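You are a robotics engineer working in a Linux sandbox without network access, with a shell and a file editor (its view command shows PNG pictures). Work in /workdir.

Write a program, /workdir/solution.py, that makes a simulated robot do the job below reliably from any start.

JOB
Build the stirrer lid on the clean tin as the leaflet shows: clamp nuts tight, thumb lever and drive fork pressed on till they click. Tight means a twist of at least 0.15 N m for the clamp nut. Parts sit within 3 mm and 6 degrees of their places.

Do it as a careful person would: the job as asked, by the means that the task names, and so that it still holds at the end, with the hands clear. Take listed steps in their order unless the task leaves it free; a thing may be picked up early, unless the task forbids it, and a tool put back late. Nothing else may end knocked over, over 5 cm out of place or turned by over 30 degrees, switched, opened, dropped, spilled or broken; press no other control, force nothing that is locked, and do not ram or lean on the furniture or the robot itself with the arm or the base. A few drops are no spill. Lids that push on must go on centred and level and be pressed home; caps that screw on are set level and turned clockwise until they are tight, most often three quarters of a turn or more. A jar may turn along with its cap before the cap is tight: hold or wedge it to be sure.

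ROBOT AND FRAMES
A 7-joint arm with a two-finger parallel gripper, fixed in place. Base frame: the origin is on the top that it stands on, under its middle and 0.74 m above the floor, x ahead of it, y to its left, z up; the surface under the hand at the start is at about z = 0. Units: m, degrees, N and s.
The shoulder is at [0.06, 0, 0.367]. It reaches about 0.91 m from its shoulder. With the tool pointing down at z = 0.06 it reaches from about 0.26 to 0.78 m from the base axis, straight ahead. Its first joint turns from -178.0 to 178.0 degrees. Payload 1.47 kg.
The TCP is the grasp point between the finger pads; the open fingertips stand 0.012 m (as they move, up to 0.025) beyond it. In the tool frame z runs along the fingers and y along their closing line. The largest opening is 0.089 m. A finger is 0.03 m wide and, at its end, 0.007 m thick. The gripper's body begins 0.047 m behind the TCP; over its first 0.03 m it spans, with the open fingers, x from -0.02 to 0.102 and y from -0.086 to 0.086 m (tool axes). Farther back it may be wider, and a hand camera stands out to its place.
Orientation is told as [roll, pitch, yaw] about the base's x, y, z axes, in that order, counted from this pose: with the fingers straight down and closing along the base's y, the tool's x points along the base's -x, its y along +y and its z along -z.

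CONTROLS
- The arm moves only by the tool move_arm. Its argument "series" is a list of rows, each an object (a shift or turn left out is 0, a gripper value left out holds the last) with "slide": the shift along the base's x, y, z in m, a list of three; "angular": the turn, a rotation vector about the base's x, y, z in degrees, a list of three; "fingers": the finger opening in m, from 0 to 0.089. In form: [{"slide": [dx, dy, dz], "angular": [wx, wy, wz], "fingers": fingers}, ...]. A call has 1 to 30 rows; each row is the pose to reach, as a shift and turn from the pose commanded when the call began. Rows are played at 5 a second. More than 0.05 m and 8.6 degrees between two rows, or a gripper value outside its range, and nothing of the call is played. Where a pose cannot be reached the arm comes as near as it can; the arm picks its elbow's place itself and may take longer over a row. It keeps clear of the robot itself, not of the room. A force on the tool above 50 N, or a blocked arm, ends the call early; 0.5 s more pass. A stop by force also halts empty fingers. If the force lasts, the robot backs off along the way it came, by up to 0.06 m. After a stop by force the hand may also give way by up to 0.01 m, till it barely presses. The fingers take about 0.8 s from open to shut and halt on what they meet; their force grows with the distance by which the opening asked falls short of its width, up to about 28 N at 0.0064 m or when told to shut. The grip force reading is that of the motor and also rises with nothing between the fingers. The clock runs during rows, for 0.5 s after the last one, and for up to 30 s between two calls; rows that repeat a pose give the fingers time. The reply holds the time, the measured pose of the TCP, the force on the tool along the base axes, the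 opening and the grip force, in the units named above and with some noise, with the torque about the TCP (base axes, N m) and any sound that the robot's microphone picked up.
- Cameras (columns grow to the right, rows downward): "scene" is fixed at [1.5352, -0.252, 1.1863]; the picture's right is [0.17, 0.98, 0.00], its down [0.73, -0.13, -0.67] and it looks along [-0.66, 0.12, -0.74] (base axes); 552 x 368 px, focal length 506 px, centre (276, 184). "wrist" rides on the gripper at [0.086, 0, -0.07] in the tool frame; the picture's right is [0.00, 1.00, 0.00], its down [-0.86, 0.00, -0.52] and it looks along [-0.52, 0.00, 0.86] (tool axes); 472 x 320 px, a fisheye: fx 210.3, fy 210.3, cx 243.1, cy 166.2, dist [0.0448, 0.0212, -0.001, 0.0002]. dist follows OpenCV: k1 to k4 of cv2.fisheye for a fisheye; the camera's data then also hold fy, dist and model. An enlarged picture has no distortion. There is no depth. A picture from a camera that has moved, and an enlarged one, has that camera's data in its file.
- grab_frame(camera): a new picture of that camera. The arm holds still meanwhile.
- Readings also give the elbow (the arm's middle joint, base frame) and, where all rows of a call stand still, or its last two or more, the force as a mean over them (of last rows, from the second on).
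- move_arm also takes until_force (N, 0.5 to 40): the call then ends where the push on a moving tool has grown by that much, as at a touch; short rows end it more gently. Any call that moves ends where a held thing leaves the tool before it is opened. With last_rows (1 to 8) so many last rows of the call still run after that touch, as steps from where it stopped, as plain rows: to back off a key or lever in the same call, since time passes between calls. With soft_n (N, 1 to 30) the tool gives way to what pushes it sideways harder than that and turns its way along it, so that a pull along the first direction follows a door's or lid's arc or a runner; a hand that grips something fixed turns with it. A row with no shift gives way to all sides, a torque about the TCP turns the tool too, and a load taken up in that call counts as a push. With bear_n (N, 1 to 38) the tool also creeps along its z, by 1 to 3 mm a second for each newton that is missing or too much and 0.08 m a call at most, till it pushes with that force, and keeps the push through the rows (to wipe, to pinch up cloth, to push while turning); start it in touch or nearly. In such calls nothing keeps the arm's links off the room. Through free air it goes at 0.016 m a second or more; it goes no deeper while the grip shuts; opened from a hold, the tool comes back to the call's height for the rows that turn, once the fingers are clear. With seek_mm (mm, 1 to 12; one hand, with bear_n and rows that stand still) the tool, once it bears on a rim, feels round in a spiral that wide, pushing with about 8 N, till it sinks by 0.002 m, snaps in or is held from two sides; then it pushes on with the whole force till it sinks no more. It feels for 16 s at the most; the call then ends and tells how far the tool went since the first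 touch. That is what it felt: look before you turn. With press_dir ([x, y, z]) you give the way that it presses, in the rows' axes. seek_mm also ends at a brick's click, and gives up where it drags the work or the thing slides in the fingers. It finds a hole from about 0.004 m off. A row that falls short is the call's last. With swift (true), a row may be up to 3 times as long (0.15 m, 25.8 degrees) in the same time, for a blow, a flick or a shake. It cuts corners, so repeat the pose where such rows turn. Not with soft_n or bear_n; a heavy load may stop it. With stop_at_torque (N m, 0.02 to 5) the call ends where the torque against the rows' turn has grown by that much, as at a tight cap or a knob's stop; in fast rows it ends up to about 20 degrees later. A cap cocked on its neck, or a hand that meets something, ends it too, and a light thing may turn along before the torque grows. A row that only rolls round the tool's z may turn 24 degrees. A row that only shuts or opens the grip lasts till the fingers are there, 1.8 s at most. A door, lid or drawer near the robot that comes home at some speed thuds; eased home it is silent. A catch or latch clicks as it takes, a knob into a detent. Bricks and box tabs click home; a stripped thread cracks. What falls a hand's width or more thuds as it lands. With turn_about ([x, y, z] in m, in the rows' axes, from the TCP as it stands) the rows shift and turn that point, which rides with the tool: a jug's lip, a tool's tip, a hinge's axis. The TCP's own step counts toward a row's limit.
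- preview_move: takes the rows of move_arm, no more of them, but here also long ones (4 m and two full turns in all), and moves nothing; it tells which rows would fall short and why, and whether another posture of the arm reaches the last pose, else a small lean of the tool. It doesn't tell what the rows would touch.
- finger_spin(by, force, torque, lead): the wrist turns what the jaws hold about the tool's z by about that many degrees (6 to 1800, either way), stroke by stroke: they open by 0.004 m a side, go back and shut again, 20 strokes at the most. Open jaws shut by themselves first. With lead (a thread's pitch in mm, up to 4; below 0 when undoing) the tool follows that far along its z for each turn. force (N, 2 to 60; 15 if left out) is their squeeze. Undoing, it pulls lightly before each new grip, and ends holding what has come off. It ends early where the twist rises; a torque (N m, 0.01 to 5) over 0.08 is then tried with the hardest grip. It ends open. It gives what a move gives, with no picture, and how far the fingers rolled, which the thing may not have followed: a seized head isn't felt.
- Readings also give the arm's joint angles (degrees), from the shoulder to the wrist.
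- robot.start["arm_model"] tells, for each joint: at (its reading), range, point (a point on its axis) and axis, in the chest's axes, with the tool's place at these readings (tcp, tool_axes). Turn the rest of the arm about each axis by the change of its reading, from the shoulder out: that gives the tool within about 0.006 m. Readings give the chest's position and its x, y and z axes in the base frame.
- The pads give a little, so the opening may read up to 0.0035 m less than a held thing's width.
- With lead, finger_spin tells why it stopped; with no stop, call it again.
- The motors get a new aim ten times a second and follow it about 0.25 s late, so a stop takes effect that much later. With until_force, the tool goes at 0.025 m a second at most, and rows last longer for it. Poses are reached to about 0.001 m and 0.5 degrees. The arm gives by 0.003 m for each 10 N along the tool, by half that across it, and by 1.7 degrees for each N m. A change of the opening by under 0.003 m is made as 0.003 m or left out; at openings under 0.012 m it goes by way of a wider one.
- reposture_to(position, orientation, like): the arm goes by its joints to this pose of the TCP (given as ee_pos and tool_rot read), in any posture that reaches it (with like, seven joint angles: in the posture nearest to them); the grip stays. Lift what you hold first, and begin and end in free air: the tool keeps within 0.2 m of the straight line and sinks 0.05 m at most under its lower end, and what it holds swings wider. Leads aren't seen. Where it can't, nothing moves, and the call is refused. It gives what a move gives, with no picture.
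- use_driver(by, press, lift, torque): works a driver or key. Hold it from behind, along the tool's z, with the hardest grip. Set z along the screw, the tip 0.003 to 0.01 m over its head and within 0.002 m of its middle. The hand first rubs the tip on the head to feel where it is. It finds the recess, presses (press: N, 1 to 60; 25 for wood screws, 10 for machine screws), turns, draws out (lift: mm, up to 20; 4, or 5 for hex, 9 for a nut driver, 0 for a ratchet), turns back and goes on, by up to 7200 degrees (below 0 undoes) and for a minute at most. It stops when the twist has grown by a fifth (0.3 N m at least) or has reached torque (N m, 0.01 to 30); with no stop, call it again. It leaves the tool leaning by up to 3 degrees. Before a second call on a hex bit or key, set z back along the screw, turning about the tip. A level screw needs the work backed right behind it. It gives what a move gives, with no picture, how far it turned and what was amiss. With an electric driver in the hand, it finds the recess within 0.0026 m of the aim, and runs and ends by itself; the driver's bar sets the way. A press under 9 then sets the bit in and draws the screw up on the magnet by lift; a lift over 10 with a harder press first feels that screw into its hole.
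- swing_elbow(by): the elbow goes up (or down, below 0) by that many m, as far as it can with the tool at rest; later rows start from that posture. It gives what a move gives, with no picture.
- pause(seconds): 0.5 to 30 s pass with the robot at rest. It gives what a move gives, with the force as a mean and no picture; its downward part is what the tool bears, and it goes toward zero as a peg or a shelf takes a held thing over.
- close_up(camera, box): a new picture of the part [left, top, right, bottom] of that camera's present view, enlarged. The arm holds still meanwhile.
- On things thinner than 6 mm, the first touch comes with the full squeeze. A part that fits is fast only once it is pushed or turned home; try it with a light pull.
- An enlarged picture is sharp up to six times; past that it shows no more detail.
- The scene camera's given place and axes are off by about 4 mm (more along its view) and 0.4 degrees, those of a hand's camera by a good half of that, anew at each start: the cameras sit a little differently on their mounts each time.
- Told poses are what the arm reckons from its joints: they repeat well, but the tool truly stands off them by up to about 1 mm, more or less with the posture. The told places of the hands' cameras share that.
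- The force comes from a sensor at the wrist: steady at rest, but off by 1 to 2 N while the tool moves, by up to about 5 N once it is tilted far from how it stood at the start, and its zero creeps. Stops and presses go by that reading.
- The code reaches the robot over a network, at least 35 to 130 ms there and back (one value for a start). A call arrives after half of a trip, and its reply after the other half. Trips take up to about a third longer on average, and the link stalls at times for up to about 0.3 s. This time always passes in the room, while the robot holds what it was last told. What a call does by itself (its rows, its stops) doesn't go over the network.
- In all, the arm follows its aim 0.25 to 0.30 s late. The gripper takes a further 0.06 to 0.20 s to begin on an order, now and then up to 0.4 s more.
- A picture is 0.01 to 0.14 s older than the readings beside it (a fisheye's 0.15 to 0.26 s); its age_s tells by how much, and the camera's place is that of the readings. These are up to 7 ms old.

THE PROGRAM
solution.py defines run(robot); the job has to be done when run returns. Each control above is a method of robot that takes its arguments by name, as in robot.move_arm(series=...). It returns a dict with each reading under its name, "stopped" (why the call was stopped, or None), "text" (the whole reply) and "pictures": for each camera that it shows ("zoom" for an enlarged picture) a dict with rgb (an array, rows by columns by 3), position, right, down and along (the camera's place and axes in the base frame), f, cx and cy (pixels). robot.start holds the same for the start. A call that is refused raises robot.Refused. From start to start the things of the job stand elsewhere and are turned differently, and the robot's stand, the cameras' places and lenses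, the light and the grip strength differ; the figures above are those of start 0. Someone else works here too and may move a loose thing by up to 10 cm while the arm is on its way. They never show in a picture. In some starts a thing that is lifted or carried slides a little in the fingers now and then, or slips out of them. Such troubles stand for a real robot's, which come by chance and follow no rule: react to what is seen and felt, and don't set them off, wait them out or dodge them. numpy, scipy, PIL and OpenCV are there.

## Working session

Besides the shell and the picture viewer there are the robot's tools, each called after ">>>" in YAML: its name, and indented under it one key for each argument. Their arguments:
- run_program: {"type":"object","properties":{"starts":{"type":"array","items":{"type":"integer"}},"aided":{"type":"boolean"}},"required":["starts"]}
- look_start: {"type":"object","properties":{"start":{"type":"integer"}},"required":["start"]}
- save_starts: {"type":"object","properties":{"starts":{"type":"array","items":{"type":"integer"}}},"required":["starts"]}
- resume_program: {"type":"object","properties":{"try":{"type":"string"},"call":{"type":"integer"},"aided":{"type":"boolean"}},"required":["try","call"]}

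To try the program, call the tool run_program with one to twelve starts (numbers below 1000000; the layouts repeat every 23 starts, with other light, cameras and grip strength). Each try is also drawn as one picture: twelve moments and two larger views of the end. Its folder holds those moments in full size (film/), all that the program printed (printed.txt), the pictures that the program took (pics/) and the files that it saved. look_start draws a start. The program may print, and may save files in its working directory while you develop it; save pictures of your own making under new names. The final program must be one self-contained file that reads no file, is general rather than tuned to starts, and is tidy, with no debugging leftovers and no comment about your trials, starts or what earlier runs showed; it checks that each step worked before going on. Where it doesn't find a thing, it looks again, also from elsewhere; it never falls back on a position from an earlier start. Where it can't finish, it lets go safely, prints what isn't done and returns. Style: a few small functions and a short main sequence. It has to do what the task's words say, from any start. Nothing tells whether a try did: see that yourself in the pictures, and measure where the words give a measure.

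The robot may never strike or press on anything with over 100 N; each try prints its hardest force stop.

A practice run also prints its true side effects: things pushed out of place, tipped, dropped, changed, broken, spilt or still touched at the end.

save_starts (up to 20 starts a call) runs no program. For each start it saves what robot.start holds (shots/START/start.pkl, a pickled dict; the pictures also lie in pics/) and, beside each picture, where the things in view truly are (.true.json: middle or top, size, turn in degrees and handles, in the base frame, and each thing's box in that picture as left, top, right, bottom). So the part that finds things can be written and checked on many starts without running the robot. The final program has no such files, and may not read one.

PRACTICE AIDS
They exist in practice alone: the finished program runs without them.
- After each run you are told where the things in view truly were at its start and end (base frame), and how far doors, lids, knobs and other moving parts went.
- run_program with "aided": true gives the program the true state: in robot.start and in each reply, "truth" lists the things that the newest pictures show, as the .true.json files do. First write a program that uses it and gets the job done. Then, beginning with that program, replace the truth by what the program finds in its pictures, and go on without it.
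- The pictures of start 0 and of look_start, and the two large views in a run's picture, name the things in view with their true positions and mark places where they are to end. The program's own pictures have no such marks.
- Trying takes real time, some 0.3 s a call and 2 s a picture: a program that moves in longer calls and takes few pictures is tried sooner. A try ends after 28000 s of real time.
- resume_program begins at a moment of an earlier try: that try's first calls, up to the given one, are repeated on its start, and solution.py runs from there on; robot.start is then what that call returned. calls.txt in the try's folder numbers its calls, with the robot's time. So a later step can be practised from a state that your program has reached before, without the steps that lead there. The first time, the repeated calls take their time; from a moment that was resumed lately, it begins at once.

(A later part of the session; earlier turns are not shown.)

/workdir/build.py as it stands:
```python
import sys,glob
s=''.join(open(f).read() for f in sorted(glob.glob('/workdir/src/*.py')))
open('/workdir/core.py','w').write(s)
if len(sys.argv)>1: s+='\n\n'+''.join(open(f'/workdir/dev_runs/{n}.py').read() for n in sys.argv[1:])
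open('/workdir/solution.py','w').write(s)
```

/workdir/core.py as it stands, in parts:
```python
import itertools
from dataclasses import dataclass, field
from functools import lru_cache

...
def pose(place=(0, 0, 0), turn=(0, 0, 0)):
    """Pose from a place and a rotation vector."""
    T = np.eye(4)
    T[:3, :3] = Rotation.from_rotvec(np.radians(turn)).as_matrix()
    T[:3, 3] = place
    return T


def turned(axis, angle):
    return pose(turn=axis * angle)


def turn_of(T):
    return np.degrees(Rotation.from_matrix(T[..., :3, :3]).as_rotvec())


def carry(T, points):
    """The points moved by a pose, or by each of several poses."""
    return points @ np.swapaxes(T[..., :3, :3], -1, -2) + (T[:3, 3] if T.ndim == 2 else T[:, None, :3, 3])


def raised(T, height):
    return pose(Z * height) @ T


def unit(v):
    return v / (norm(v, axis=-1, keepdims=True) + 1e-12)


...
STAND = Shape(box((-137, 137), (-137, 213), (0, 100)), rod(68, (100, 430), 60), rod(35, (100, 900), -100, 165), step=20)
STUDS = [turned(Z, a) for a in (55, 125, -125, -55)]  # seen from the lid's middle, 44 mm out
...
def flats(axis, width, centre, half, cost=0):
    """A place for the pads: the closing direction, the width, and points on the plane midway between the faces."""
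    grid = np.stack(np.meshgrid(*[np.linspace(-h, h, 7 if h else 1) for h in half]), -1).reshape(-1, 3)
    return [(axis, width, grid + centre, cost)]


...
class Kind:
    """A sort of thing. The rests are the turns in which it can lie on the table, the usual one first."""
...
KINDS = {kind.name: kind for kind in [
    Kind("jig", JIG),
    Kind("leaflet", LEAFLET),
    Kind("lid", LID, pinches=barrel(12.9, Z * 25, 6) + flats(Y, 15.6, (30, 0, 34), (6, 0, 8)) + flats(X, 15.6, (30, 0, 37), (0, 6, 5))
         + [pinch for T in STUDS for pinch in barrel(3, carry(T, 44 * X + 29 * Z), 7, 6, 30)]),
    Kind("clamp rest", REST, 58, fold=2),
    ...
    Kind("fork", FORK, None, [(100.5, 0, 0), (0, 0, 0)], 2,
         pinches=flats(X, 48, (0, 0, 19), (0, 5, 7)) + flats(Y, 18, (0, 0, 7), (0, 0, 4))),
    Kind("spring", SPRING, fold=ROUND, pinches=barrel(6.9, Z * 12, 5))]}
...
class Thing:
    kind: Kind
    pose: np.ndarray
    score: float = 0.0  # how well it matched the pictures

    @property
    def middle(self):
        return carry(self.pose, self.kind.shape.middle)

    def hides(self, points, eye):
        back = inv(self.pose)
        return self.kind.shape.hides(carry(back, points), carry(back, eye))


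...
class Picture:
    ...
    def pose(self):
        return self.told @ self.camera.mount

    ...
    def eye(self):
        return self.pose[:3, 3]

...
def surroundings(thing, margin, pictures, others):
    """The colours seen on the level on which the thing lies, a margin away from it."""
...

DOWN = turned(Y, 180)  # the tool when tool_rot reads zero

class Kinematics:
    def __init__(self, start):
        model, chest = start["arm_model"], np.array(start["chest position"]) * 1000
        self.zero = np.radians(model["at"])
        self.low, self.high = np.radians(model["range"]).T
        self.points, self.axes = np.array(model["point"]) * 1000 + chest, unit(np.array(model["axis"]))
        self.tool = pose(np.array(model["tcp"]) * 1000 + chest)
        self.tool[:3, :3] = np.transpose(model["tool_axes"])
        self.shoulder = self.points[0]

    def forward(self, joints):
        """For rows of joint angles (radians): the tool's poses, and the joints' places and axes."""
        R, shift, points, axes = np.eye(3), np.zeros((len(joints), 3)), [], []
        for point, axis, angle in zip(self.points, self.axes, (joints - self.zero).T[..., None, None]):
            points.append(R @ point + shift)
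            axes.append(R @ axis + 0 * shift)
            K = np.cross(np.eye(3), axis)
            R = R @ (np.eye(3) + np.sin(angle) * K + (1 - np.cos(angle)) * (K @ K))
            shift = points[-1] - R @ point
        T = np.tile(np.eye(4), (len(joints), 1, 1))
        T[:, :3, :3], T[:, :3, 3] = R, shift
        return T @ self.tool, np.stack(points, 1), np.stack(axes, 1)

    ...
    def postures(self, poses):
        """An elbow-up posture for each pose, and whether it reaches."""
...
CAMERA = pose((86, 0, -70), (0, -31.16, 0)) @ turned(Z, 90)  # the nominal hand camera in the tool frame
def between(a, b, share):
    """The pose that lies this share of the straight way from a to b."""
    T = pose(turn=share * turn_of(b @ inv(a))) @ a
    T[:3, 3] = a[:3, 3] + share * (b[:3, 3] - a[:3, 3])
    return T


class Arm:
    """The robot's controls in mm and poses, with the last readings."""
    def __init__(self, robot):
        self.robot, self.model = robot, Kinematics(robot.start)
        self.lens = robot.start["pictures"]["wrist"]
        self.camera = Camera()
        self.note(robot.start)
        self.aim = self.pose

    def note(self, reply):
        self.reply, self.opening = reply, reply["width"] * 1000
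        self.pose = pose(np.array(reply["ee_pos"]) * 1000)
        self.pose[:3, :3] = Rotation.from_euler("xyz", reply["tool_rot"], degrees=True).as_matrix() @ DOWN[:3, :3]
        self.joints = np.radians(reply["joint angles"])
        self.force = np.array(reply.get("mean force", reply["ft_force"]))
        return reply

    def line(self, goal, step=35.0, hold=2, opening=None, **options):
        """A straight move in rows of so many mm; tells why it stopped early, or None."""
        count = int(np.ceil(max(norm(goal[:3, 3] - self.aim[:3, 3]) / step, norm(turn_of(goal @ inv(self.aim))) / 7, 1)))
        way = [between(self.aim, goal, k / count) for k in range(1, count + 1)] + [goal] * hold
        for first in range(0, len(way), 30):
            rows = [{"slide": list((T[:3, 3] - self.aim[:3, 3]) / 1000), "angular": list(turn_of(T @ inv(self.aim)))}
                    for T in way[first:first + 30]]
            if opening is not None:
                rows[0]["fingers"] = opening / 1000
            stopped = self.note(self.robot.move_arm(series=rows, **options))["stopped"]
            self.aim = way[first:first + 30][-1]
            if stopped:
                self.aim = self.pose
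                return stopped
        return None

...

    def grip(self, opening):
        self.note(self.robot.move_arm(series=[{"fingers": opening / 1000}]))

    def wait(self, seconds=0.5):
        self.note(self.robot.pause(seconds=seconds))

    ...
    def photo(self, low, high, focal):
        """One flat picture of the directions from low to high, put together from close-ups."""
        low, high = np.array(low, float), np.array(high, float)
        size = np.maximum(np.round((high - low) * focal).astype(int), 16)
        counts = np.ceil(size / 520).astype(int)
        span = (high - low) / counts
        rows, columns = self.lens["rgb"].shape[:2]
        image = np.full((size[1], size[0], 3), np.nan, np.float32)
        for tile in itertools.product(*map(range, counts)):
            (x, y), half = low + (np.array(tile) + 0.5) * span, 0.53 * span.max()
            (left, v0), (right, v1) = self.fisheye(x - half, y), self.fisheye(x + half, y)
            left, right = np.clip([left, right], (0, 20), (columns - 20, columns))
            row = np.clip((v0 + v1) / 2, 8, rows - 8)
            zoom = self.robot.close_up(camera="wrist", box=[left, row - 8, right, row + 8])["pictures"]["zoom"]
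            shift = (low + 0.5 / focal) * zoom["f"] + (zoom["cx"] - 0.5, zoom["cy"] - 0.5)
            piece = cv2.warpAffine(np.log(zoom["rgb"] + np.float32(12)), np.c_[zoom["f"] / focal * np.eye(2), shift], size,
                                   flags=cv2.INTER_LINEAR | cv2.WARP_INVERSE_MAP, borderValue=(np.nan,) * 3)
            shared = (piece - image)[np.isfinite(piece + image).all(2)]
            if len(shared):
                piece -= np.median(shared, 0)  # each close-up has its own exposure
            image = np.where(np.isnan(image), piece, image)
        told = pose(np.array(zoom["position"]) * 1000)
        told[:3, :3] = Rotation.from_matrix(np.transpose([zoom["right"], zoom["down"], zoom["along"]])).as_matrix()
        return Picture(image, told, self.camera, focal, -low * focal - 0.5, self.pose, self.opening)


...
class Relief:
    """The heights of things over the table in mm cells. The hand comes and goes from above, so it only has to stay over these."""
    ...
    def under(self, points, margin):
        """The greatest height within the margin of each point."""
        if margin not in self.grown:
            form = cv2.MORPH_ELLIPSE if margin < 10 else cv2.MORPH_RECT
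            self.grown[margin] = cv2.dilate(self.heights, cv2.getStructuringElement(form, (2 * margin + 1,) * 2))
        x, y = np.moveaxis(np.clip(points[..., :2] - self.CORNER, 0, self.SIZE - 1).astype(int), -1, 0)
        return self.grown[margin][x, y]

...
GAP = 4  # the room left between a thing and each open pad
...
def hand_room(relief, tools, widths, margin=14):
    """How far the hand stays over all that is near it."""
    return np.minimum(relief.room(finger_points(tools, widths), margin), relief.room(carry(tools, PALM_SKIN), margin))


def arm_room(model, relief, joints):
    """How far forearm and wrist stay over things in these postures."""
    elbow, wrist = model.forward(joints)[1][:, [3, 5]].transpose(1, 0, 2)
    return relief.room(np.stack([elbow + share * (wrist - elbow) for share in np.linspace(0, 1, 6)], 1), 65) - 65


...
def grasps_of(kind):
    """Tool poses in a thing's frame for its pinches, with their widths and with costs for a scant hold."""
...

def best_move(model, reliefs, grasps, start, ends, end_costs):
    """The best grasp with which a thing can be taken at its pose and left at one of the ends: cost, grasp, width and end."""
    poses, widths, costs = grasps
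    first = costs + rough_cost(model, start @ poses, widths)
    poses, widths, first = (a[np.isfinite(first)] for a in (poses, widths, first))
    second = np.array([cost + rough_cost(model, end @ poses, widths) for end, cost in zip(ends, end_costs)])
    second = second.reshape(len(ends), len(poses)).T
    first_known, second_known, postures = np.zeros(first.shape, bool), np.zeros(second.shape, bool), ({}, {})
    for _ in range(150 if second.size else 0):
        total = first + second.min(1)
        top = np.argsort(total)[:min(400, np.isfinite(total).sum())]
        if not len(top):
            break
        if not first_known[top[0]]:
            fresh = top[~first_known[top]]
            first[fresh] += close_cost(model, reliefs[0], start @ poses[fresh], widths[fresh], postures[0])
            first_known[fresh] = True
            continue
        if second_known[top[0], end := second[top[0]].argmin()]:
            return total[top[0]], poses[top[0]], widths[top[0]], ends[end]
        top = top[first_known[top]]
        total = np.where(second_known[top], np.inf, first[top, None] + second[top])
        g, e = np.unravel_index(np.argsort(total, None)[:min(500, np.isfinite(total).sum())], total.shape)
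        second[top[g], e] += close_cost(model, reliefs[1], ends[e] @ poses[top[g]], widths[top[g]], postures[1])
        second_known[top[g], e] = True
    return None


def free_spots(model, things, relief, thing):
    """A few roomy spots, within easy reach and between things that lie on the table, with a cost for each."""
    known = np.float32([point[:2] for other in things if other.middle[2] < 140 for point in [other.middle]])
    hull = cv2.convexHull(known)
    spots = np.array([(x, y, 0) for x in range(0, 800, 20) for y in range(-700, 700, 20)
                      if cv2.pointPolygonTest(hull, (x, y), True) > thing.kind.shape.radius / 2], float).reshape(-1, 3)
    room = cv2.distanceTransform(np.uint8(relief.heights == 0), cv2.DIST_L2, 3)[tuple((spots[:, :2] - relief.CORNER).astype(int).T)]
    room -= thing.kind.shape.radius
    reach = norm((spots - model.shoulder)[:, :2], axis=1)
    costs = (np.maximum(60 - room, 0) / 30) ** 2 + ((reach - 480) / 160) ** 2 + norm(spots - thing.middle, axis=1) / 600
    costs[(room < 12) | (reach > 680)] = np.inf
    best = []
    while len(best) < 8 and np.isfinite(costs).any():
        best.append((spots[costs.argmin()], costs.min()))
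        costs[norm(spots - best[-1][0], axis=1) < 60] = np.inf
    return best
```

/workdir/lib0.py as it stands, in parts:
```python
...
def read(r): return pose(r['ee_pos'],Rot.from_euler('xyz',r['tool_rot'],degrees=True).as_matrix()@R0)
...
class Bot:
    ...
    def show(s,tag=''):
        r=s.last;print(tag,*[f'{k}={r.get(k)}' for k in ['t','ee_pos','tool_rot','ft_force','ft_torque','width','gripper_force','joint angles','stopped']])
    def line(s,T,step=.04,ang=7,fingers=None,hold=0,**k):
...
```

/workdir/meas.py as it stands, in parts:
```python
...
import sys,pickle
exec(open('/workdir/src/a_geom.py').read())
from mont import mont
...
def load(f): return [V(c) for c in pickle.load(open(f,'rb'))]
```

View /workdir/tmp/a.png

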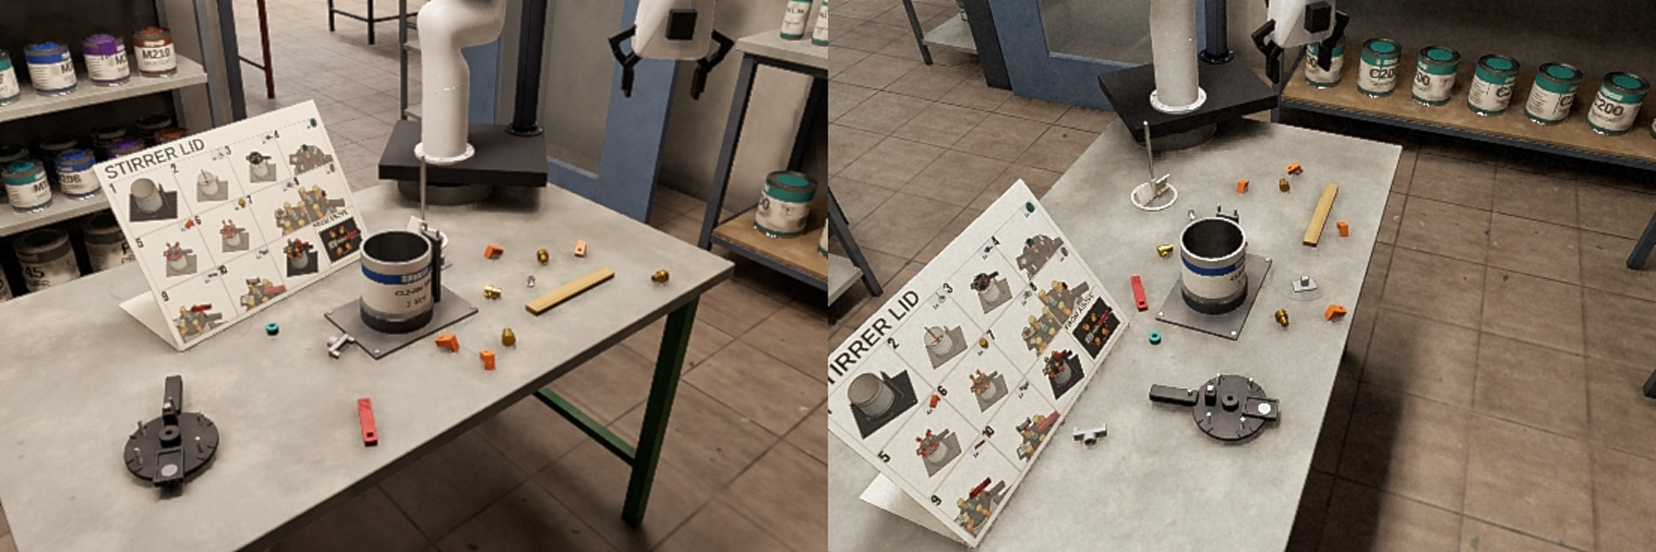

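```bash
cd /workdir && python - <<'E'
s=open('src/d_arm.py').read()
a=s.index('    def line(self');b=s.index('    def grip(self')
s=s[:a]+'''    def line(self, goal, step=30.0, **options):
        """A straight move in rows of so many mm; tells why it stopped early, or None."""
        while True:
            count = int(np.ceil(max(norm(goal[:3, 3] - self.pose[:3, 3]) / step, norm(turn_of(goal @ inv(self.pose))) / 7, 1)))
            way = [between(self.pose, goal, min(k / count, 1)) for k in range(1, min(count + 2, 30) + 1)]
            rows = [{"slide": list((T[:3, 3] - self.pose[:3, 3]) / 1000), "angular": list(turn_of(T @ inv(self.pose)))} for T in way]
            stopped = self.note(self.robot.move_arm(series=rows, **options))["stopped"]
            if stopped or count <= 30 or norm(self.pose[:3, 3] - way[-1][:3, 3]) > 10:
                return stopped

    def swing(self, joints):
        """A move by the joints; tells why it stopped early, or None."""
        goal = self.model.forward(joints[None])[0][0]
        angles = Rotation.from_matrix((goal @ DOWN)[:3, :3]).as_euler("xyz", degrees=True)
        try:
            reply = self.robot.reposture_to(position=list(goal[:3, 3] / 1000), orientation=list(angles), like=list(np.degrees(joints)))
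        except self.robot.Refused as refusal:
            return str(refusal)
        return self.note(reply)["stopped"]

'''+s[b:]
s=s.replace("        self.note(robot.start)\n        self.aim = self.pose\n","        self.note(robot.start)\n")
open('src/d_arm.py','w').write(s)

s=open('src/b_models.py').read()
s=s.replace("pinches=flats(X, 48, (0, 0, 19), (0, 5, 7)) + flats(Y, 18, (0, 0, 7), (0, 0, 4))),","pinches=flats(X, 48, (0, 0, 19), (0, 5, 7)) + flats(Y, 18, (0, 0, 7), (0, 0, 4)) + flats(X, 18, (0, 0, 5), (0, 0, 4), 2)),")
s=s.replace("    score: float = 0.0  # how well it matched the pictures\n","    score: float = 0.0  # how well it matched the pictures\n    loose: bool = True\n")
open('src/b_models.py','w').write(s)

s=open('src/e_plan.py').read()
a=s.index('def free_spots')
s=s[:a]+'''def free_spots(model, table, relief, thing):
    """A few roomy spots within easy reach and inside the table's known outline, with a cost for each."""
    spots = np.array([(x, y, 0) for x in range(0, 800, 20) for y in range(-700, 700, 20)
                      if cv2.pointPolygonTest(table, (x, y), True) > thing.kind.shape.radius / 2], float).reshape(-1, 3)
    room = cv2.distanceTransform(np.uint8(relief.heights == 0), cv2.DIST_L2, 3)[tuple((spots[:, :2] - relief.CORNER).astype(int).T)]
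    room -= thing.kind.shape.radius
    reach = norm((spots - model.shoulder)[:, :2], axis=1)
    costs = (np.maximum(60 - room, 0) / 30) ** 2 + ((reach - 480) / 160) ** 2 + norm(spots - thing.middle, axis=1) / 600
    costs += relief.under(spots, 65) > 60
    costs[(room < 12) | (reach > 680)] = np.inf
    best = []
    while len(best) < 8 and np.isfinite(costs).any():
        best.append((spots[costs.argmin()], costs.min()))
        costs[norm(spots - best[-1][0], axis=1) < 60] = np.inf
    return best


def stations(spots, rest):
    """The poses in which a thing can be left on the spots, and their costs."""
    pairs = list(itertools.product(spots, range(0, 360, 20)))
    return np.array([pose(spot, Z * yaw) @ rest for (spot, _), yaw in pairs]), np.array([cost for (_, cost), _ in pairs])


def next_move(model, table, things, thing, goals, grasps):
    """The move that brings the thing to one of the goals with one of the grasps or, failing that, nearer to that.

    Nearer is a more upright rest on the table, or the same rest in a place and turn from which one can go on."""
    reliefs = Relief(things), Relief([other for other in things if other is not thing])
    spots, every = free_spots(model, table, reliefs[1], thing), grasps_of(thing.kind)
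    rests = sorted(thing.kind.rests, key=lambda rest: -rest[2, 2])
    own = min(rests, key=lambda rest: norm(rest[2, :3] - thing.pose[2, :3]))
    targets = [(grasps, goals, np.zeros(len(goals)))] + [(every, *stations(spots, rest)) for rest in rests if rest[2, 2] > own[2, 2] + 0.1]
    moves = []
    for detour, (choice, ends, costs) in enumerate(targets):
        if move := best_move(model, reliefs, choice, thing.pose, ends, costs + min(detour, 1)):
            moves.append(move)
            if move.cost < 3 + 4 * min(detour, 1):
                return min(moves, key=lambda move: move.cost)
    ends, costs = stations(spots, own)
    costs += 8 + 8 * (norm(ends[:, :3, 3] - thing.pose[:3, 3], axis=1) < 30)
    for (choice, aims, prices), spot in itertools.product(targets, range(min(3, len(spots)))):
        here = slice(18 * spot, 18 * spot + 18)
        if len(aims) and (back := best_move(model, reliefs[1:] * 2, choice, aims[prices.argmin()], ends[here], np.zeros(18))):
            index = np.abs(ends - back.end).sum((1, 2)).argmin()
            costs[index] = min(costs[index], 1.5 + back.cost + prices.min() + spots[spot][1])
    moves.append(best_move(model, reliefs, every, thing.pose, ends, costs))
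    return min(filter(None, moves), key=lambda move: move.cost, default=None)
'''
s=s.replace('''def best_move(''','''Move = namedtuple("Move", "cost grasp width end")


def best_move(''').replace("return total[top[0]], poses[top[0]], widths[top[0]], ends[end]","return Move(total[top[0]], poses[top[0]], widths[top[0]], ends[end])").replace("one of the ends: cost, grasp, width and end.","one of the ends.")
open('src/e_plan.py','w').write(s)
s=open('src/a_geom.py').read().replace("import itertools\n","import itertools\nfrom collections import namedtuple\n")
open('src/a_geom.py','w').write(s)
E
cat > t_plan.py <<'E'
from devlib import *
from core import *
def world(s):
    W=pickle.load(open(f'tmp/w{s}.pkl','rb'))[0]
    th=[Thing(Kind('stand',STAND),np.eye(4))]+[Thing(KINDS[n],T) for n,T in W]
    for t in th[1:]: t.pose[2,3]-=carry(t.pose,t.kind.shape.points)[:,2].min()
    return th,Kinematics(pickle.load(open(f'shots/{s}/start.pkl','rb')))
def desc(r,A):
    if r is None: return 'None'
    c,g,w,e=r;t=lambda T:round(np.degrees(np.arccos(-T[2,2]))*np.sign(T[2,0]+1e-9))
    return f'c{c:.1f} t{t(A@g)}/{t(e@g)}'
for s in map(int,sys.argv[1:]):
    th,model=world(s);jig=th[1].pose;lid=raised(jig,122);line=f'{s}: '
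    table=cv2.convexHull(np.float32([t.middle[:2] for t in th[1:]]))
    steps=[('paddle',raised(jig,12)),('lid',lid),('seal',raised(lid,32.5))]+[('clamp',lid@T@pose((44,0,14))) for T in STUDS]+[('nut',lid@T@pose((44,0,26))) for T in STUDS]+[('slide',lid@pose((-45.6,0,20))),('spring',lid@pose((61.9,0,24))),('lever',lid@pose((30,0,44))),('fork',raised(lid,62))]
    done=[]
    for n,goal in steps:
        t0=time.time();k=KINDS[n];t=[t for t in th if t.kind is k and t not in done][0]
        G=grasps_of(k)
        if n in('nut',):
            m=(G[0][:,2,2]<-.999)&(norm(G[0][:,:2,3],axis=1)<.5);G=tuple(a[m] for a in G)
        if n in('fork',):
            m=(G[0][:,2,2]<-.9);G=tuple(a[m] for a in G)
        ends=np.array([goal@turned(Z,360*i/k.fold) for i in range(k.fold)]);out=[]
        for i in range(5):
            r=next_move(model,table,th,t,ends,G);out.append(desc(r,t.pose))
            if r is None:break
            t.pose=r.end
            if r.end[2,3]>11 and norm(r.end[:3,3]-goal[:3,3])<1:break
        if len(out)>1 or r is None or r.cost>3:line+=f'{n} '+' > '.join(out)+f' {time.time()-t0:.0f}s; '
        t.pose=goal;done.append(t)
    print(line,flush=True)
E
python build.py; (./py t_plan.py 0 1 2 3 4 5 > tmp/a.txt 2>&1 & ./py t_plan.py 6 7 8 9 10 11 > tmp/b.txt 2>&1; wait); cat tmp/a.txt tmp/b.txt | sed 's/ > c0.[0-9] t0.0//g'
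```

```text
0: clamp c5.3 t-33/-33 > c0.8 t13/-13 2s; nut c8.7 t1/1 > c3.9 t-25/65 2s; nut c8.9 t-7/-8 > c4.5 t45/-46 2s; nut c4.6 t-25/65 1s; nut c9.0 t-1/-1 > c4.5 t45/-46 2s; fork c11.7 t23/23 > c9.1 t3/3 > c9.2 t3/3 > c9.1 t3/3 > c9.2 t3/3 3s; 
1: nut c4.7 t-38/52 1s; nut c6.4 t-1/-1 > c4.2 t51/-39 2s; nut c6.2 t12/12 > c3.9 t51/-39 2s; nut c5.4 t-7/-8 > c3.9 t51/-39 2s; fork c12.1 t23/23 > c8.8 t-3/-3 > c8.6 t-3/-3 > c8.8 t-3/-3 > c8.6 t-3/-3 3s; 
Traceback (most recent call last):
  File "/workdir/t_plan.py", line 26, in <module>
    r=next_move(model,table,th,t,ends,G);out.append(desc(r,t.pose))
  File "/workdir/core.py", line 855, in next_move
    costs += 8 + 8 * (norm(ends[:, :3, 3] - thing.pose[:3, 3], axis=1) < 30)
                           ~~~~^^^^^^^^^^
IndexError: too many indices for array: array is 1-dimensional, but 3 were indexed
6: clamp c10.0 t7/7 > c6.1 t-20/-20 > c0.8 t13/-13 4s; nut c6.5 t-1/-1 > c4.2 t51/-39 3s; nut c6.9 t-1/-1 > c4.0 t51/-39 2s; nut c5.5 t-1/-1 > c3.9 t51/-39 2s; nut c4.3 t-38/52 1s; lever c3.1 t-6/-7 1s; fork c8.9 t3/3 > c8.7 t3/3 > c8.9 t3/3 > c8.7 t3/3 > c8.9 t3/3 3s; 
Traceback (most recent call last):
  File "/workdir/t_plan.py", line 26, in <module>
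    r=next_move(model,table,th,t,ends,G);out.append(desc(r,t.pose))
  File "/workdir/core.py", line 855, in next_move
    costs += 8 + 8 * (norm(ends[:, :3, 3] - thing.pose[:3, 3], axis=1) < 30)
                           ~~~~^^^^^^^^^^
IndexError: too many indices for array: array is 1-dimensional, but 3 were indexed
```

```bash
cd /workdir && python - <<'E'
s=open('src/e_plan.py').read()
a=s.index('def free_spots')
s=s[:a]+'''def free_spots(model, table, relief, thing):
    """A few roomy spots within easy reach and inside the table's known outline, with a cost for each."""
    size = min(thing.kind.shape.radius, 60)
    spots = np.array([(x, y, 0) for x in range(0, 800, 20) for y in range(-700, 700, 20)
                      if cv2.pointPolygonTest(table, (x, y), True) > size / 2], float).reshape(-1, 3)
    room = cv2.distanceTransform(np.uint8(relief.heights == 0), cv2.DIST_L2, 3)[tuple((spots[:, :2] - relief.CORNER).astype(int).T)]
    reach = norm((spots - model.shoulder)[:, :2], axis=1)
    costs = (np.maximum(60 + size - room, 0) / 30) ** 2 + ((reach - 480) / 160) ** 2 + norm(spots - thing.middle, axis=1) / 600
    costs += relief.under(spots, 65) > 60
    costs[(room < size + 12) | (reach > 680)] = np.inf
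    best = []
    while len(best) < 8 and np.isfinite(costs).any():
        best.append((spots[costs.argmin()], costs.min()))
        costs[norm(spots - best[-1][0], axis=1) < 60] = np.inf
    return best


def stations(spots, relief, shape, rest):
    """The poses in which a thing can be left on the spots, and their costs."""
    pairs = list(itertools.product(spots, range(0, 360, 20)))
    poses = np.reshape([pose(spot, Z * yaw) @ rest for (spot, _), yaw in pairs], (-1, 4, 4))
    clear = relief.under(carry(poses, shape.points), 8).max(1) == 0
    return poses[clear], np.array([cost for (_, cost), _ in pairs])[clear]


def next_move(model, table, things, thing, goals, grasps):
    """The move that brings the thing to one of the goals with one of the grasps or, failing that, nearer to that.

    Nearer is a more upright rest on the table, or the same rest in a place and turn from which one can go on."""
    kind, reliefs = thing.kind, (Relief(things), Relief([other for other in things if other is not thing]))
    spots, every = free_spots(model, table, reliefs[1], thing), grasps_of(kind)
    own = min(kind.rests, key=lambda rest: norm(rest[2, :3] - thing.pose[2, :3]))
    targets = [(grasps, goals, np.zeros(len(goals)))]
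    for rest in kind.rests:
        if rest[2, 2] > own[2, 2] + 0.1:
            ends, costs = stations(spots, reliefs[1], kind.shape, rest)
            targets.append((every, ends, costs + 5 - 4 * rest[2, 2]))
    moves = []
    for choice, ends, costs in targets:
        moves += filter(None, [best_move(model, reliefs, choice, thing.pose, ends, costs)])
        if moves and moves[-1].cost < 3:
            return moves[-1]
    ends, prices = stations(spots, reliefs[1], kind.shape, own)
    costs = prices + 12 + 8 * (norm(ends[:, :3, 3] - thing.pose[:3, 3], axis=1) < 30)
    for (choice, aims, further), price in itertools.product(targets, np.unique(prices)[:3]):
        here = np.flatnonzero(prices == price)
        if len(aims) and (back := best_move(model, reliefs[1:] * 2, choice, aims[further.argmin()], ends[here], prices[here])):
            index = np.abs(ends - back.end).sum((1, 2)).argmin()
            costs[index] = min(costs[index], 2 + back.cost + further.min())
    moves += filter(None, [best_move(model, reliefs, every, thing.pose, ends, costs)])
    return min(moves, key=lambda move: move.cost, default=None)
'''
open('src/e_plan.py','w').write(s)
s=open('t_plan.py').read().replace("if n in('fork',):","if 0:")
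open('t_plan.py','w').write(s)
E
python build.py; (./py t_plan.py 0 1 2 3 4 5 > tmp/a.txt 2>&1 & ./py t_plan.py 6 7 8 9 10 11 > tmp/b.txt 2>&1; wait); cat tmp/a.txt tmp/b.txt | sed 's/ > c0.[0-9] t0.0//g; s/nut c[3-6].[0-9] t-[0-9/]* [0-9]s; //g; s/ > c[34].[0-9] t[0-9/-]* [0-9]s;/ ok;/g'
```

```text
0: clamp c5.8 t-33/-33 > c0.8 t13/-13 2s; nut c10.1 t-18/72 2s; nut c12.9 t-7/-8 ok; nut c13.0 t-1/-1 ok; fork c4.9 t36/-65 2s; 
1: nut c7.9 t-1/-1 ok; nut c7.7 t12/12 ok; nut c6.9 t-7/-8 ok; fork c11.5 t-23/-23 ok; 
2: lid c8.4 t33/32 4s; clamp c3.3 t-7/-32 1s; nut c7.7 t-7/-8 ok; nut c7.4 t-1/-1 ok; fork c13.0 t-10/-10 ok; 
3: fork c6.1 t-16/85 2s; 
4: nut c7.6 t-19/-19 ok; nut c8.3 t-7/-8 ok; nut c7.4 t-14/-14 ok; fork c16.8 t-42/-43 ok; 
5: lid c4.3 t26/26 2s; clamp c4.9 t-20/-20 > c0.8 t13/-13 2s; nut c6.8 t-8/-8 ok; fork c7.8 t3/3 ok; 
6: clamp c14.0 t7/7 > c6.6 t-20/-20 > c0.8 t13/-13 4s; nut c8.0 t-1/-1 ok; nut c8.4 t-1/-1 ok; nut c7.0 t-1/-1 ok; lever c3.1 t-6/-7 1s; fork c5.6 t22/-78 1s; 
7: lid c3.5 t26/26 2s; clamp c3.2 t-13/-39 2s; nut None 1s; nut c7.3 t-1/-1 ok; fork None 1s; 
8: lid c4.0 t-39/-39 4s; nut c8.8 t-14/-14 ok; fork c9.5 t-9/91 1s; 
9: nut c9.7 t-1/-1 > c5.1 t51/-39 3s; nut c6.8 t-1/-1 ok; fork c5.0 t22/-78 2s; 
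10: clamp c3.1 t-7/-33 1s; nut c7.9 t-14/-14 ok; fork c4.9 t16/-84 1s; 
11: clamp c3.0 t-13/13 2s; nut c10.1 t-33/-34 ok; nut c6.9 t-14/-14 ok; fork c8.5 t3/3 > c5.0 t49/-52 3s; 
```

```bash
cd /workdir && cat > src/f_bench.py <<'E'


# ---------------------------------------------------------------- moving and looking

class Setback(Exception):
    """Something did not go as it should."""


SURE = 0.3  # the least score of a thing that is seen close by


class Bench:
    """The things as last seen, and the ways to move and look among them."""

    def __init__(self, robot):
        self.arm = Arm(robot)
        self.model = self.arm.model
        self.things = [Thing(Kind("stand", STAND), pose(), loose=False)]
        self.table = None  # an outline that surely lies on the table
        self.held, self.hold, self.width = None, None, 0  # what is in the hand, its pose there, and its width

    def all(self, name):
        return [thing for thing in self.things if thing.kind.name == name]

    def without(self, thing):
        return [other for other in self.things if other is not thing]

    def check_hold(self):
        if self.held:
            self.held.pose = self.arm.pose @ self.hold
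            if self.arm.opening < self.width - 5:
                name, self.held = self.held.kind.name, None
                raise Setback(f"the {name} slipped out of the hand")

    def move(self, goal, step=30.0, touch=None):
        """A straight move; with a touch in newtons, it tells whether that ended it."""
        stopped = self.arm.line(goal, step, **({"until_force": touch} if touch else {}))
        self.check_hold()
        if stopped and not touch:
            raise Setback(f"the arm stopped: {stopped}")
        return bool(stopped)

    def room(self, relief, tools):
        """How far the hand and its load stay over all that is near them."""
        room = hand_room(relief, tools, np.full(len(tools), max(self.arm.opening - 2 * GAP, 0)))
        if self.held:
            room = np.minimum(room, relief.room(carry(tools @ self.hold, self.held.kind.shape.points), 14))
        return room

    def way(self, relief, goal):
        """Postures that lead to the goal over all things, as low as may be."""
        for height in (0, 120, 200, 280, 360, 440, 520):
            stops = [self.arm.joints]
            for T, least in [(self.arm.pose, height), (goal, height), (goal, 0)]:
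                inward = unit((self.model.shoulder - T[:3, 3]) * (1, 1, 0))
                pulls = (0, 50, 100, -50, 150, -100, 200) if least > T[2, 3] else (0,)
                joints, reached = self.model.postures([pose(pull * inward + max(least - T[2, 3], 0) * Z) @ T for pull in pulls])
                if reached.any() and (least > T[2, 3] or len(stops) > 1 or T is goal):
                    stops.append(joints[reached.argmax()])
            legs = [(a, b) for a, b in zip(stops, stops[1:]) if np.abs(a - b).max() > 0.002]
            passed = np.vstack([stops[-1], *(np.linspace(a, b, 2 + int(np.abs(a - b).max() / 0.04))[1:] for a, b in legs)])
            if reached[0] and self.room(relief, self.model.forward(passed)[0]).min() > 15 and arm_room(self.model, relief, passed).min() > -5:
                return [q for a, b in legs for q in np.linspace(a, b, 2 + int(np.abs((a - b) * (2, 2, 2, 2, 2, 2, 1)).max() / 2))[1:]]
        raise Setback("the arm finds no way")

    def travel(self, goal, opening=None):
        """Goes straight up, across by the joints and straight down to the goal."""
        relief = Relief(self.without(self.held))
        if (lift := 28 - self.room(relief, self.arm.pose[None])[0]) > 2:
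            self.move(raised(self.arm.pose, lift))
        if opening is not None and abs(opening - self.arm.opening) > 1:
            self.arm.grip(opening)
        for joints in self.way(relief, raised(goal, max(28 - self.room(relief, goal[None])[0], 0))):
            stopped = self.arm.swing(joints)
            self.check_hold()
            if stopped:
                raise Setback(f"the arm stopped: {stopped}")
        self.move(goal)

    def picture(self, points, margin):
        """A picture from where the hand is of these points and so many mm round them."""
        seen = carry(inv(self.arm.pose @ CAMERA), points)
        rays, pad = seen[:, :2] / np.maximum(seen[:, 2:], 20), margin / max(seen[:, 2].min(), 60)
        low, high = np.clip(rays.min(0) - pad, -0.9, 0.7), np.clip(rays.max(0) + pad, -0.7, 0.85)
        return self.arm.photo(low, high, min(1250, 1030 / (high - low).max()))

    def viewpoints(self, target, distance):
        """Tool poses from which the camera has a free view of the target, the nearest first."""
        relief = Relief(self.without(self.held))
        tools = np.array([pose(target, Z * yaw) @ turned(Y, tilt) @ DOWN @ pose(-carry(CAMERA, distance * np.array([0, -0.1, 1])))
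                          for yaw in range(0, 360, 20) for tilt in (-15, 0, 20, 45)])
        joints, good = self.model.postures(tools)
        good &= (self.room(relief, tools) > 25) & (arm_room(self.model, relief, joints) > 10) & (np.abs(joints[:, 6]) < 2.7)
        sights = np.stack([target + share * ((tools @ CAMERA)[:, :3, 3] - target) for share in np.linspace(0.25, 1, 30)], 1)
        costs = norm(joints - self.arm.joints, axis=1) + 5 * (relief.room(sights, 7) < 0) + 3 * (1 + tools[:, 2, 2])
        return tools[good][np.argsort(costs[good])]

    def overview(self, reach, height, azimuths):
        """Pictures of the whole table."""
        pictures = []
        for azimuth in azimuths:
            self.travel(pose(self.model.shoulder * X, Z * azimuth) @ pose((reach, 0, height), Y * -18) @ turned(Z, 180) @ DOWN)
            pictures.append(self.arm.photo((-0.62, -0.92), (0.62, 0.42), 770))
        return pictures

    def survey(self):
        """Finds all things, and how the camera sits on the hand."""
        self.move(raised(self.arm.pose, max(450 - self.arm.pose[2, 3], 0)))
        pictures, camera = self.overview(460, 530, (56, 28, 0, -28, -56)), self.arm.camera
        camera.white += np.nanmedian(pictures[2].image[300:, :, 1:], (0, 1))
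        for kind in KINDS.values():
            self.things += search(kind, pictures, self.things, TABLE_AREA, kind.count, kind.rests[:1])
            if kind.name == "jig":
                camera.white += np.nanmedian(surroundings(self.things[1], 25, pictures, self.things)[:, 1:], 0)
                fit(self.things[1], pictures, [], 4, mount_spread=MOUNT_SPREAD)
        self.calibrate(self.things[1], pictures)
        for thing in self.things[2:]:
            fit(thing, pictures, self.things, 3)
        self.table = cv2.convexHull(np.float32([thing.middle[:2] for thing in self.things[1:]]))

    def calibrate(self, jig, pictures):
        """Looks at the jig from all round, which tells both its place and the camera's."""
        views, pictures = self.viewpoints(carry(jig.pose, np.array([15, 0, 110])), 230), list(pictures)
        joints = self.model.postures(views)[0]
        for twist, lean in zip(np.linspace(-2.6, 2.6, 6), itertools.cycle((-0.2, 0.3))):
            self.travel(views[np.argmin(np.abs(joints[:, 6] - twist) + np.abs(views[:, 2, 0] - lean))])
            pictures.append(self.picture(carry(jig.pose, jig.kind.shape.points), 6))
        for reach in (4, 1.5):
            fit(jig, pictures, self.things, reach, (20, 20, 1, 0.2, 0.2, 20), mount_spread=MOUNT_SPREAD)


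TABLE_AREA = (100, -750, 0), (980, 650, 0)
MOUNT_SPREAD = 2.5, 2.5, 2.5, 0.3, 0.3, 0.3
E
cat > src/g_job.py <<'E'


# ---------------------------------------------------------------- handling

IN_HAND = 1.5, 0.5, 0.6, 0.5, 3, 1.5
ON_TIN = 1, 1, 0.3, 0.1, 0.1, 0.7


def near(thing):
    return carry(thing.pose, thing.kind.shape.points)


def take(bench, thing, move):
    """Looks at the thing from close by, grips it and lifts it a little."""
    arm, planned, pictures = bench.arm, thing.middle, []
    bench.travel(raised(thing.pose @ move.grasp, 45), move.width + 2 * GAP)
    for height, reach in [(18, 5), (0, 2)]:
        pictures.append(bench.picture(near(thing), 10))
        if fit(thing, pictures, bench.things, reach, (20, 20, 1, 0.2, 0.2, 20)) < SURE or norm(thing.middle - planned) > 4:
            raise Setback(f"the {thing.kind.name} is not where it was")
        bench.move(raised(thing.pose @ move.grasp, height + 8), 10)
        if height == 0 and bench.move(thing.pose @ move.grasp, 2, touch=5):
            raise Setback(f"the hand met something beside the {thing.kind.name}")
    arm.grip(max(move.width - 8, 0))
    if abs(arm.opening + 1 - move.width) > 3:
        raise Setback(f"the grip missed the {thing.kind.name}")
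    bench.held, bench.hold, bench.width = thing, inv(move.grasp), move.width
    bench.move(raised(arm.pose, 25), 6)
    see_hold(bench, [bench.picture(near(thing), 10)])


def see_hold(bench, pictures, spread=IN_HAND):
    """Measures how the thing sits in the hand."""
    thing = bench.held
    score = fit(thing, pictures, bench.things, 3, spread, bench.arm.pose[:3, :3])
    bench.hold = inv(bench.arm.pose) @ thing.pose
    return score


def release(bench):
    bench.held = None
    bench.arm.grip(bench.width + 2 * GAP - 1)
    bench.move(raised(bench.arm.pose, 30), 8)


def set_down(bench, end):
    """Leaves the held thing on the table."""
    bench.travel(raised(end @ inv(bench.hold), 25))
    see_hold(bench, [bench.picture(near(bench.held), 10)])
    bench.move(raised(end @ inv(bench.hold), 4), 10)
    bench.move(raised(end @ inv(bench.hold), -3), 0.7, touch=3)
    bench.held.pose = end
    release(bench)


@dataclass
class Step:
    """A part goes to its place on the seat; it begins to engage so many mm over that place."""
    part: str
    seat: str
    place: np.ndarray
    entry: float
    finish: object = None


def insert(bench, step, end):
    """Brings the held part over its place by sight and lowers it by feel."""
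    thing, seat = bench.held, bench.all(step.seat)[0]
    place = inv(seat.pose) @ end

    def over(height, shift=(0, 0, 0)):
        return pose(height * Z + shift) @ seat.pose @ place @ inv(bench.hold)

    bench.travel(over(step.entry + 30))
    pictures = []
    for height in (5, 2):
        pictures.append(bench.picture(np.vstack([near(thing), carry(seat.pose @ place, thing.kind.shape.points)]), 12))
        fit(seat, pictures, bench.things, 2, ON_TIN)
        see_hold(bench, pictures[-1:])
        bench.move(over(step.entry + height), 10)
    for shift in PROBES:
        bench.move(over(step.entry + 2, shift))
        if not bench.move(over(step.entry - 5, shift), 1, touch=4) or step.entry < 6:
            break
        bench.move(over(step.entry + 2, shift))
    if step.entry > 12:
        bench.move(over(4, shift), 3, touch=6)
    bench.move(over(-4, shift), 1, touch=5)


PROBES = [np.zeros(3)] + [carry(turned(Z, 360 * k / n), X * radius) for radius, n in [(1, 6), (2, 12)] for k in range(n)]
STEPS = [Step("paddle", "jig", pose(Z * 12), 120),
         Step("lid", "jig", pose(Z * 122), 73),
         Step("seal", "lid", pose(Z * 32.5), 41),
         *[Step("clamp", "lid", T @ pose((44, 0, 14)), 23) for T in STUDS],
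         *[Step("nut", "lid", T @ pose((44, 0, 26)), 11) for T in STUDS],
         Step("slide", "lid", pose((-45.6, 0, 20)), 4),
         Step("spring", "lid", pose((61.9, 0, 24)), 11),
         Step("lever", "lid", pose((30, 0, 44)), 9),
         Step("fork", "lid", pose(Z * 62), 11)]


def fetch(bench, step):
    """Gets a loose part into the hand so that it can go to its place; tells that place."""
    kind = KINDS[step.part]
    goals = np.array([bench.all(step.seat)[0].pose @ step.place @ turned(Z, 360 * k / kind.fold) for k in range(kind.fold)])
    grasps = grasps_of(kind)
    if step.part == "nut":
        along = (grasps[0][:, 2, 2] < -0.999) & (norm(grasps[0][:, :2, 3], axis=1) < 0.5)
        grasps = tuple(a[along] for a in grasps)
    for _ in range(6):
        plans = [(next_move(bench.model, bench.table, bench.things, thing, goals, grasps), thing) for thing in bench.all(step.part) if thing.loose]
        move, thing = min((plan for plan in plans if plan[0]), key=lambda plan: plan[0].cost, default=(None, None))
        if not move:
            raise Setback(f"no {step.part} can be gripped")
        take(bench, thing, move)
        if np.abs(goals - move.end).sum((1, 2)).min() == 0:
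            return move.end
        set_down(bench, move.end)
    raise Setback(f"the {step.part} does not come upright")


def build(bench, step):
    insert(bench, step, fetch(bench, step))
    thing = bench.held
    thing.loose = False
    release(bench)
    fit(thing, [bench.picture(near(thing), 10)], bench.things, 3, (2, 2, 2, 1, 1, 3))
E
cat > dev_runs/h.py <<'E'
# ---- dev harness
import pickle, time, os, traceback
class Proxy:
    def __init__(s, r, n=0): s.r, s.n, s.start, s.Refused = r, n, r.start, r.Refused
    def __getattr__(s, k):
        f = getattr(s.r, k)
        def g(**kw):
            s.n += 1
            rep = f(**kw)
            LOG.write(f"{s.n} {k} {({a: b for a, b in kw.items() if a not in ('series', 'like', 'position', 'orientation', 'box')})} rows={len(kw.get('series', []))} "
                      + ' '.join(f"{a}={np.round(np.array(rep[a]) * m, 2).tolist()}" for a, m in [('t', 1), ('ee_pos', 1000), ('tool_rot', 1), ('ft_force', 1), ('mean force', 1), ('ft_torque', 1), ('width', 1000), ('gripper_force', 1)] if a in rep and k != 'close_up')
                      + (f" STOP {rep['stopped']}" if rep.get('stopped') else '') + (' SOUND ' + str(rep['sound']) if rep.get('sound') else '') + '\n'); LOG.flush()
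            if k in ('finger_spin',) or 'seek_mm' in kw or (rep.get('stopped') and 'until_force' not in kw): say('TEXT', {a: b for a, b in rep.items() if a not in ('text', 'pictures', 'truth', 'joint angles', 'elbow', 'chest position', 'chest axes')})
            return rep
        return g
LOG = open('log.txt', 'w'); DET = open('detail.txt', 'w'); PX = [None]; T0 = time.time()
def say(*a):
    DET.write(f"[{PX[0].n}] " + ' '.join(map(str, a)) + '\n'); DET.flush()
def r1(v): return np.round(np.array(v, float), 1).tolist()
def p6(T): return r1(T[:3, 3]) + r1(turn_of(T))
def dump(b, name):
    pickle.dump(dict(things=[(t.kind.name, t.pose, t.score, t.loose) for t in b.things[1:]], table=b.table, mount=b.arm.camera.mount, white=b.arm.camera.white, n=PX[0].n,
                     start={k: v for k, v in b.arm.robot.start.items()}), open(name, 'wb'))
def restore(robot, path):
    d = pickle.load(open(path, 'rb')); now = robot.start
    PX[0] = px = Proxy(robot, d['n']); px.start = d['start']
    b = Bench(px); b.arm.wait()
    b.things += [Thing(KINDS[n], T, s, l) for n, T, s, l in d['things']]; b.table = d['table']; b.arm.camera.mount, b.arm.camera.white = d['mount'], d['white']
    return b
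_fit = fit; QUIET = [0]
def fit(thing, pictures, others, reach, *a, **k):
    T = thing.pose; m = thing.middle; s = _fit(thing, pictures, others, reach, *a, **k)
    if not QUIET[0]:
        ax = a[1] if len(a) > 1 else np.eye(3)
        say(f"  fit {thing.kind.name} n{len(pictures)} s{s:.2f} d{r1((thing.middle - m) @ ax)} r{r1(turn_of(thing.pose @ inv(T)) @ ax)} at{r1(thing.middle)}" + (' hand' if len(a) > 1 else ''))
        if len(pictures) < 4:
            p = pictures[-1]
            pickle.dump((p.image.astype(np.float16), p.told, p.camera.mount, p.camera.white, p.focal, p.centre, p.tool, p.opening, thing.kind.name, T, thing.pose, [(t.kind.name, t.pose) for t in others[1:] if t is not thing]),
                        open(f'f{PX[0].n:04d}_{thing.kind.name.split()[-1]}.pkl', 'wb'))
    return s
_search = search
def search(*a, **k):
    QUIET[0] += 1; f = _search(*a, **k); QUIET[0] -= 1
    say('  search', a[0].name, [(round(t.score, 2), r1(t.middle)) for t in f]); return f
_next_move = next_move
def next_move(model, table, things, thing, *a, **k):
    m = _next_move(model, table, things, thing, *a, **k); t = lambda T: round(np.degrees(np.arccos(np.clip(-T[2, 2], -1, 1))) * np.sign(T[2, 0] + 1e-9))
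    say('  plan', thing.kind.name, r1(thing.middle), m and f"c{m.cost:.1f} w{m.width:.0f} t{t(thing.pose @ m.grasp)}/{t(m.end @ m.grasp)} to{r1(m.end[:3, 3])} at{r1(carry(inv(m.grasp), thing.kind.shape.middle))}"); return m
_line = Arm.line
def _l(s, goal, step=30., **o):
    r = _line(s, goal, step, **o)
    if o: say(f"  line {o} left{r1(s.pose[:3, 3] - goal[:3, 3])} f{r1(s.force)} w{s.opening:.1f} {r or ''} {s.reply.get('sound') or ''}")
    return r
Arm.line = _l
_grip = Arm.grip
def _g(s, o):
    _grip(s, o); say(f"  grip {o:.1f} -> {s.opening:.1f} {s.reply['gripper_force']}N f{r1(s.force)}")
Arm.grip = _g
def begin(robot):
    PX[0] = Proxy(robot); b = Bench(PX[0]); b.survey(); say('mount', p6(b.arm.camera.mount)); dump(b, 'st0.pkl'); print('survey', PX[0].n, round(time.time() - T0)); return b
def steps(b, first, last):
    for k in range(first, last):
        say('STEP', k, STEPS[k].part)
        try: build(b, STEPS[k])
        except Exception as e:
            print('step', k, 'failed', repr(e), PX[0].n); say(traceback.format_exc()); return
        dump(b, f'st{k + 1}.pkl'); t = [t for t in b.things if t.kind.name == STEPS[k].part and not t.loose]
        G = b.all(STEPS[k].seat)[0].pose @ STEPS[k].place; t = min(t, key=lambda t: norm(t.pose[:3, 3] - G[:3, 3]))
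        print(k, STEPS[k].part, f'n{PX[0].n} {time.time() - T0:.0f}s s{t.score:.2f}', p6(inv(G) @ t.pose))
E
cat > build.py <<'E'
import sys,glob
s=''.join(open(f).read() for f in sorted(glob.glob('/workdir/src/*.py')))
open('/workdir/core.py','w').write(s)
if len(sys.argv)>1:
    s+='\n\n'+open('/workdir/dev_runs/h.py').read()+'def run(robot):\n'+''.join('    '+l+'\n' for l in '\n'.join(sys.argv[1:]).split('\n'))
open('/workdir/solution.py','w').write(s)
E
python build.py "steps(begin(robot),0,3)"; ./py -c "import solution"; rm -f log.txt detail.txt
```

```text
(no output)
```

>>> run_program:
  starts: [10]

```text
start 10: the program crashed; ended at 1 s after 1 calls; force stops 0; side effects: none; picture: runs/009_start10/film.png
truly, at the start (base frame, m): stirrer paddle middle [0.768, -0.366, 0.092], turned 19.0 degrees; stirrer lid middle [0.219, -0.23, 0.027], turned -39.0 degrees; shaft seal middle [0.331, 0.035, 0.007], turned 168.0 degrees; rim clamp middle [0.411, -0.488, 0.007], turned 64.0 degrees; rim clamp middle [0.398, -0.362, 0.007], turned 133.0 degrees; rim clamp middle [0.47, -0.519, 0.007], turned 0.0 degrees; rim clamp middle [0.484, -0.357, 0.007], turned -129.0 degrees; pouring slide middle [0.647, -0.245, 0.012], turned -11.0 degrees; lever spring middle [0.629, -0.543, 0.009], turned 22.0 degrees; clamp nut middle [0.316, -0.363, 0.011], turned 44.0 degrees; clamp nut middle [0.516, -0.388, 0.011], turned -157.0 degrees; clamp nut middle [0.577, -0.176, 0.011], turned 92.0 degrees; clamp nut middle [0.576, -0.448, 0.011], turned 71.0 degrees; thumb lever middle [0.322, -0.045, 0.006], turned -126.0 degrees; drive fork middle [0.352, -0.087, 0.008], turned -117.0 degrees; leaflet middle [0.479, 0.136, 0.133], turned -36.0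 degrees
truly, at the end (base frame, m): stirrer paddle middle [0.768, -0.366, 0.092], turned 19.0 degrees; stirrer lid middle [0.219, -0.23, 0.027], turned -39.0 degrees; shaft seal middle [0.331, 0.035, 0.007], turned 168.0 degrees; rim clamp middle [0.411, -0.488, 0.007], turned 64.0 degrees; rim clamp middle [0.398, -0.362, 0.007], turned 133.0 degrees; rim clamp middle [0.47, -0.519, 0.007], turned 0.0 degrees; rim clamp middle [0.484, -0.357, 0.007], turned -129.0 degrees; pouring slide middle [0.647, -0.245, 0.012], turned -11.0 degrees; lever spring middle [0.629, -0.543, 0.009], turned 22.0 degrees; clamp nut middle [0.316, -0.363, 0.011], turned 44.0 degrees; clamp nut middle [0.516, -0.388, 0.011], turned -157.0 degrees; clamp nut middle [0.577, -0.176, 0.011], turned 92.0 degrees; clamp nut middle [0.576, -0.448, 0.011], turned 71.0 degrees; thumb lever middle [0.322, -0.045, 0.006], turned -126.0 degrees; drive fork middle [0.352, -0.087, 0.008], turned -117.0 degrees; leaflet middle [0.479, 0.136, 0.133], turned -36.0 degrees
Traceback (most recent call last):
  File "solution.py", line 1200, in run
    steps(begin(robot),0,3)
          ~~~~~^^^^^^^
  File "solution.py", line 1189, in begin
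    PX[0] = Proxy(robot); b = Bench(PX[0]); b.survey(); say('mount', p6(b.arm.camera.mount)); dump(b, 'st0.pkl'); print('survey', PX[0].n, round(time.time() - T0)); return b
                                            ~~~~~~~~^^
  File "solution.py", line 975, in survey
    pictures, camera = self.overview(460, 530, (56, 28, 0, -28, -56)), self.arm.camera
                       ~~~~~~~~~~~~~^^^^^^^^^^^^^^^^^^^^^^^^^^^^^^^^^
  File "solution.py", line 968, in overview
    self.travel(pose(self.model.shoulder * X, Z * azimuth) @ pose((reach, 0, height), Y * -18) @ turned(Z, 180) @ DOWN)
    ~~~~~~~~~~~^^^^^^^^^^^^^^^^^^^^^^^^^^^^^^^^^^^^^^^^^^^^^^^^^^^^^^^^^^^^^^^^^^^^^^^^^^^^^^^^^^^^^^^^^^^^^^^^^^^^^^^^
  File "solution.py", line 939, in travel
    for joints in self.way(relief, raised(goal, max(28 - self.room(relief, goal[None])[0], 0))):
                  ~~~~~~~~^^^^^^^^^^^^^^^^^^^^^^^^^^^^^^^^^^^^^^^^^^^^^^^^^^^^^^^^^^^^^^^^^^^^^
  File "solution.py", line 930, in way
    raise Setback("the arm finds no way")
<run_path>.Setback: the arm finds no way
```

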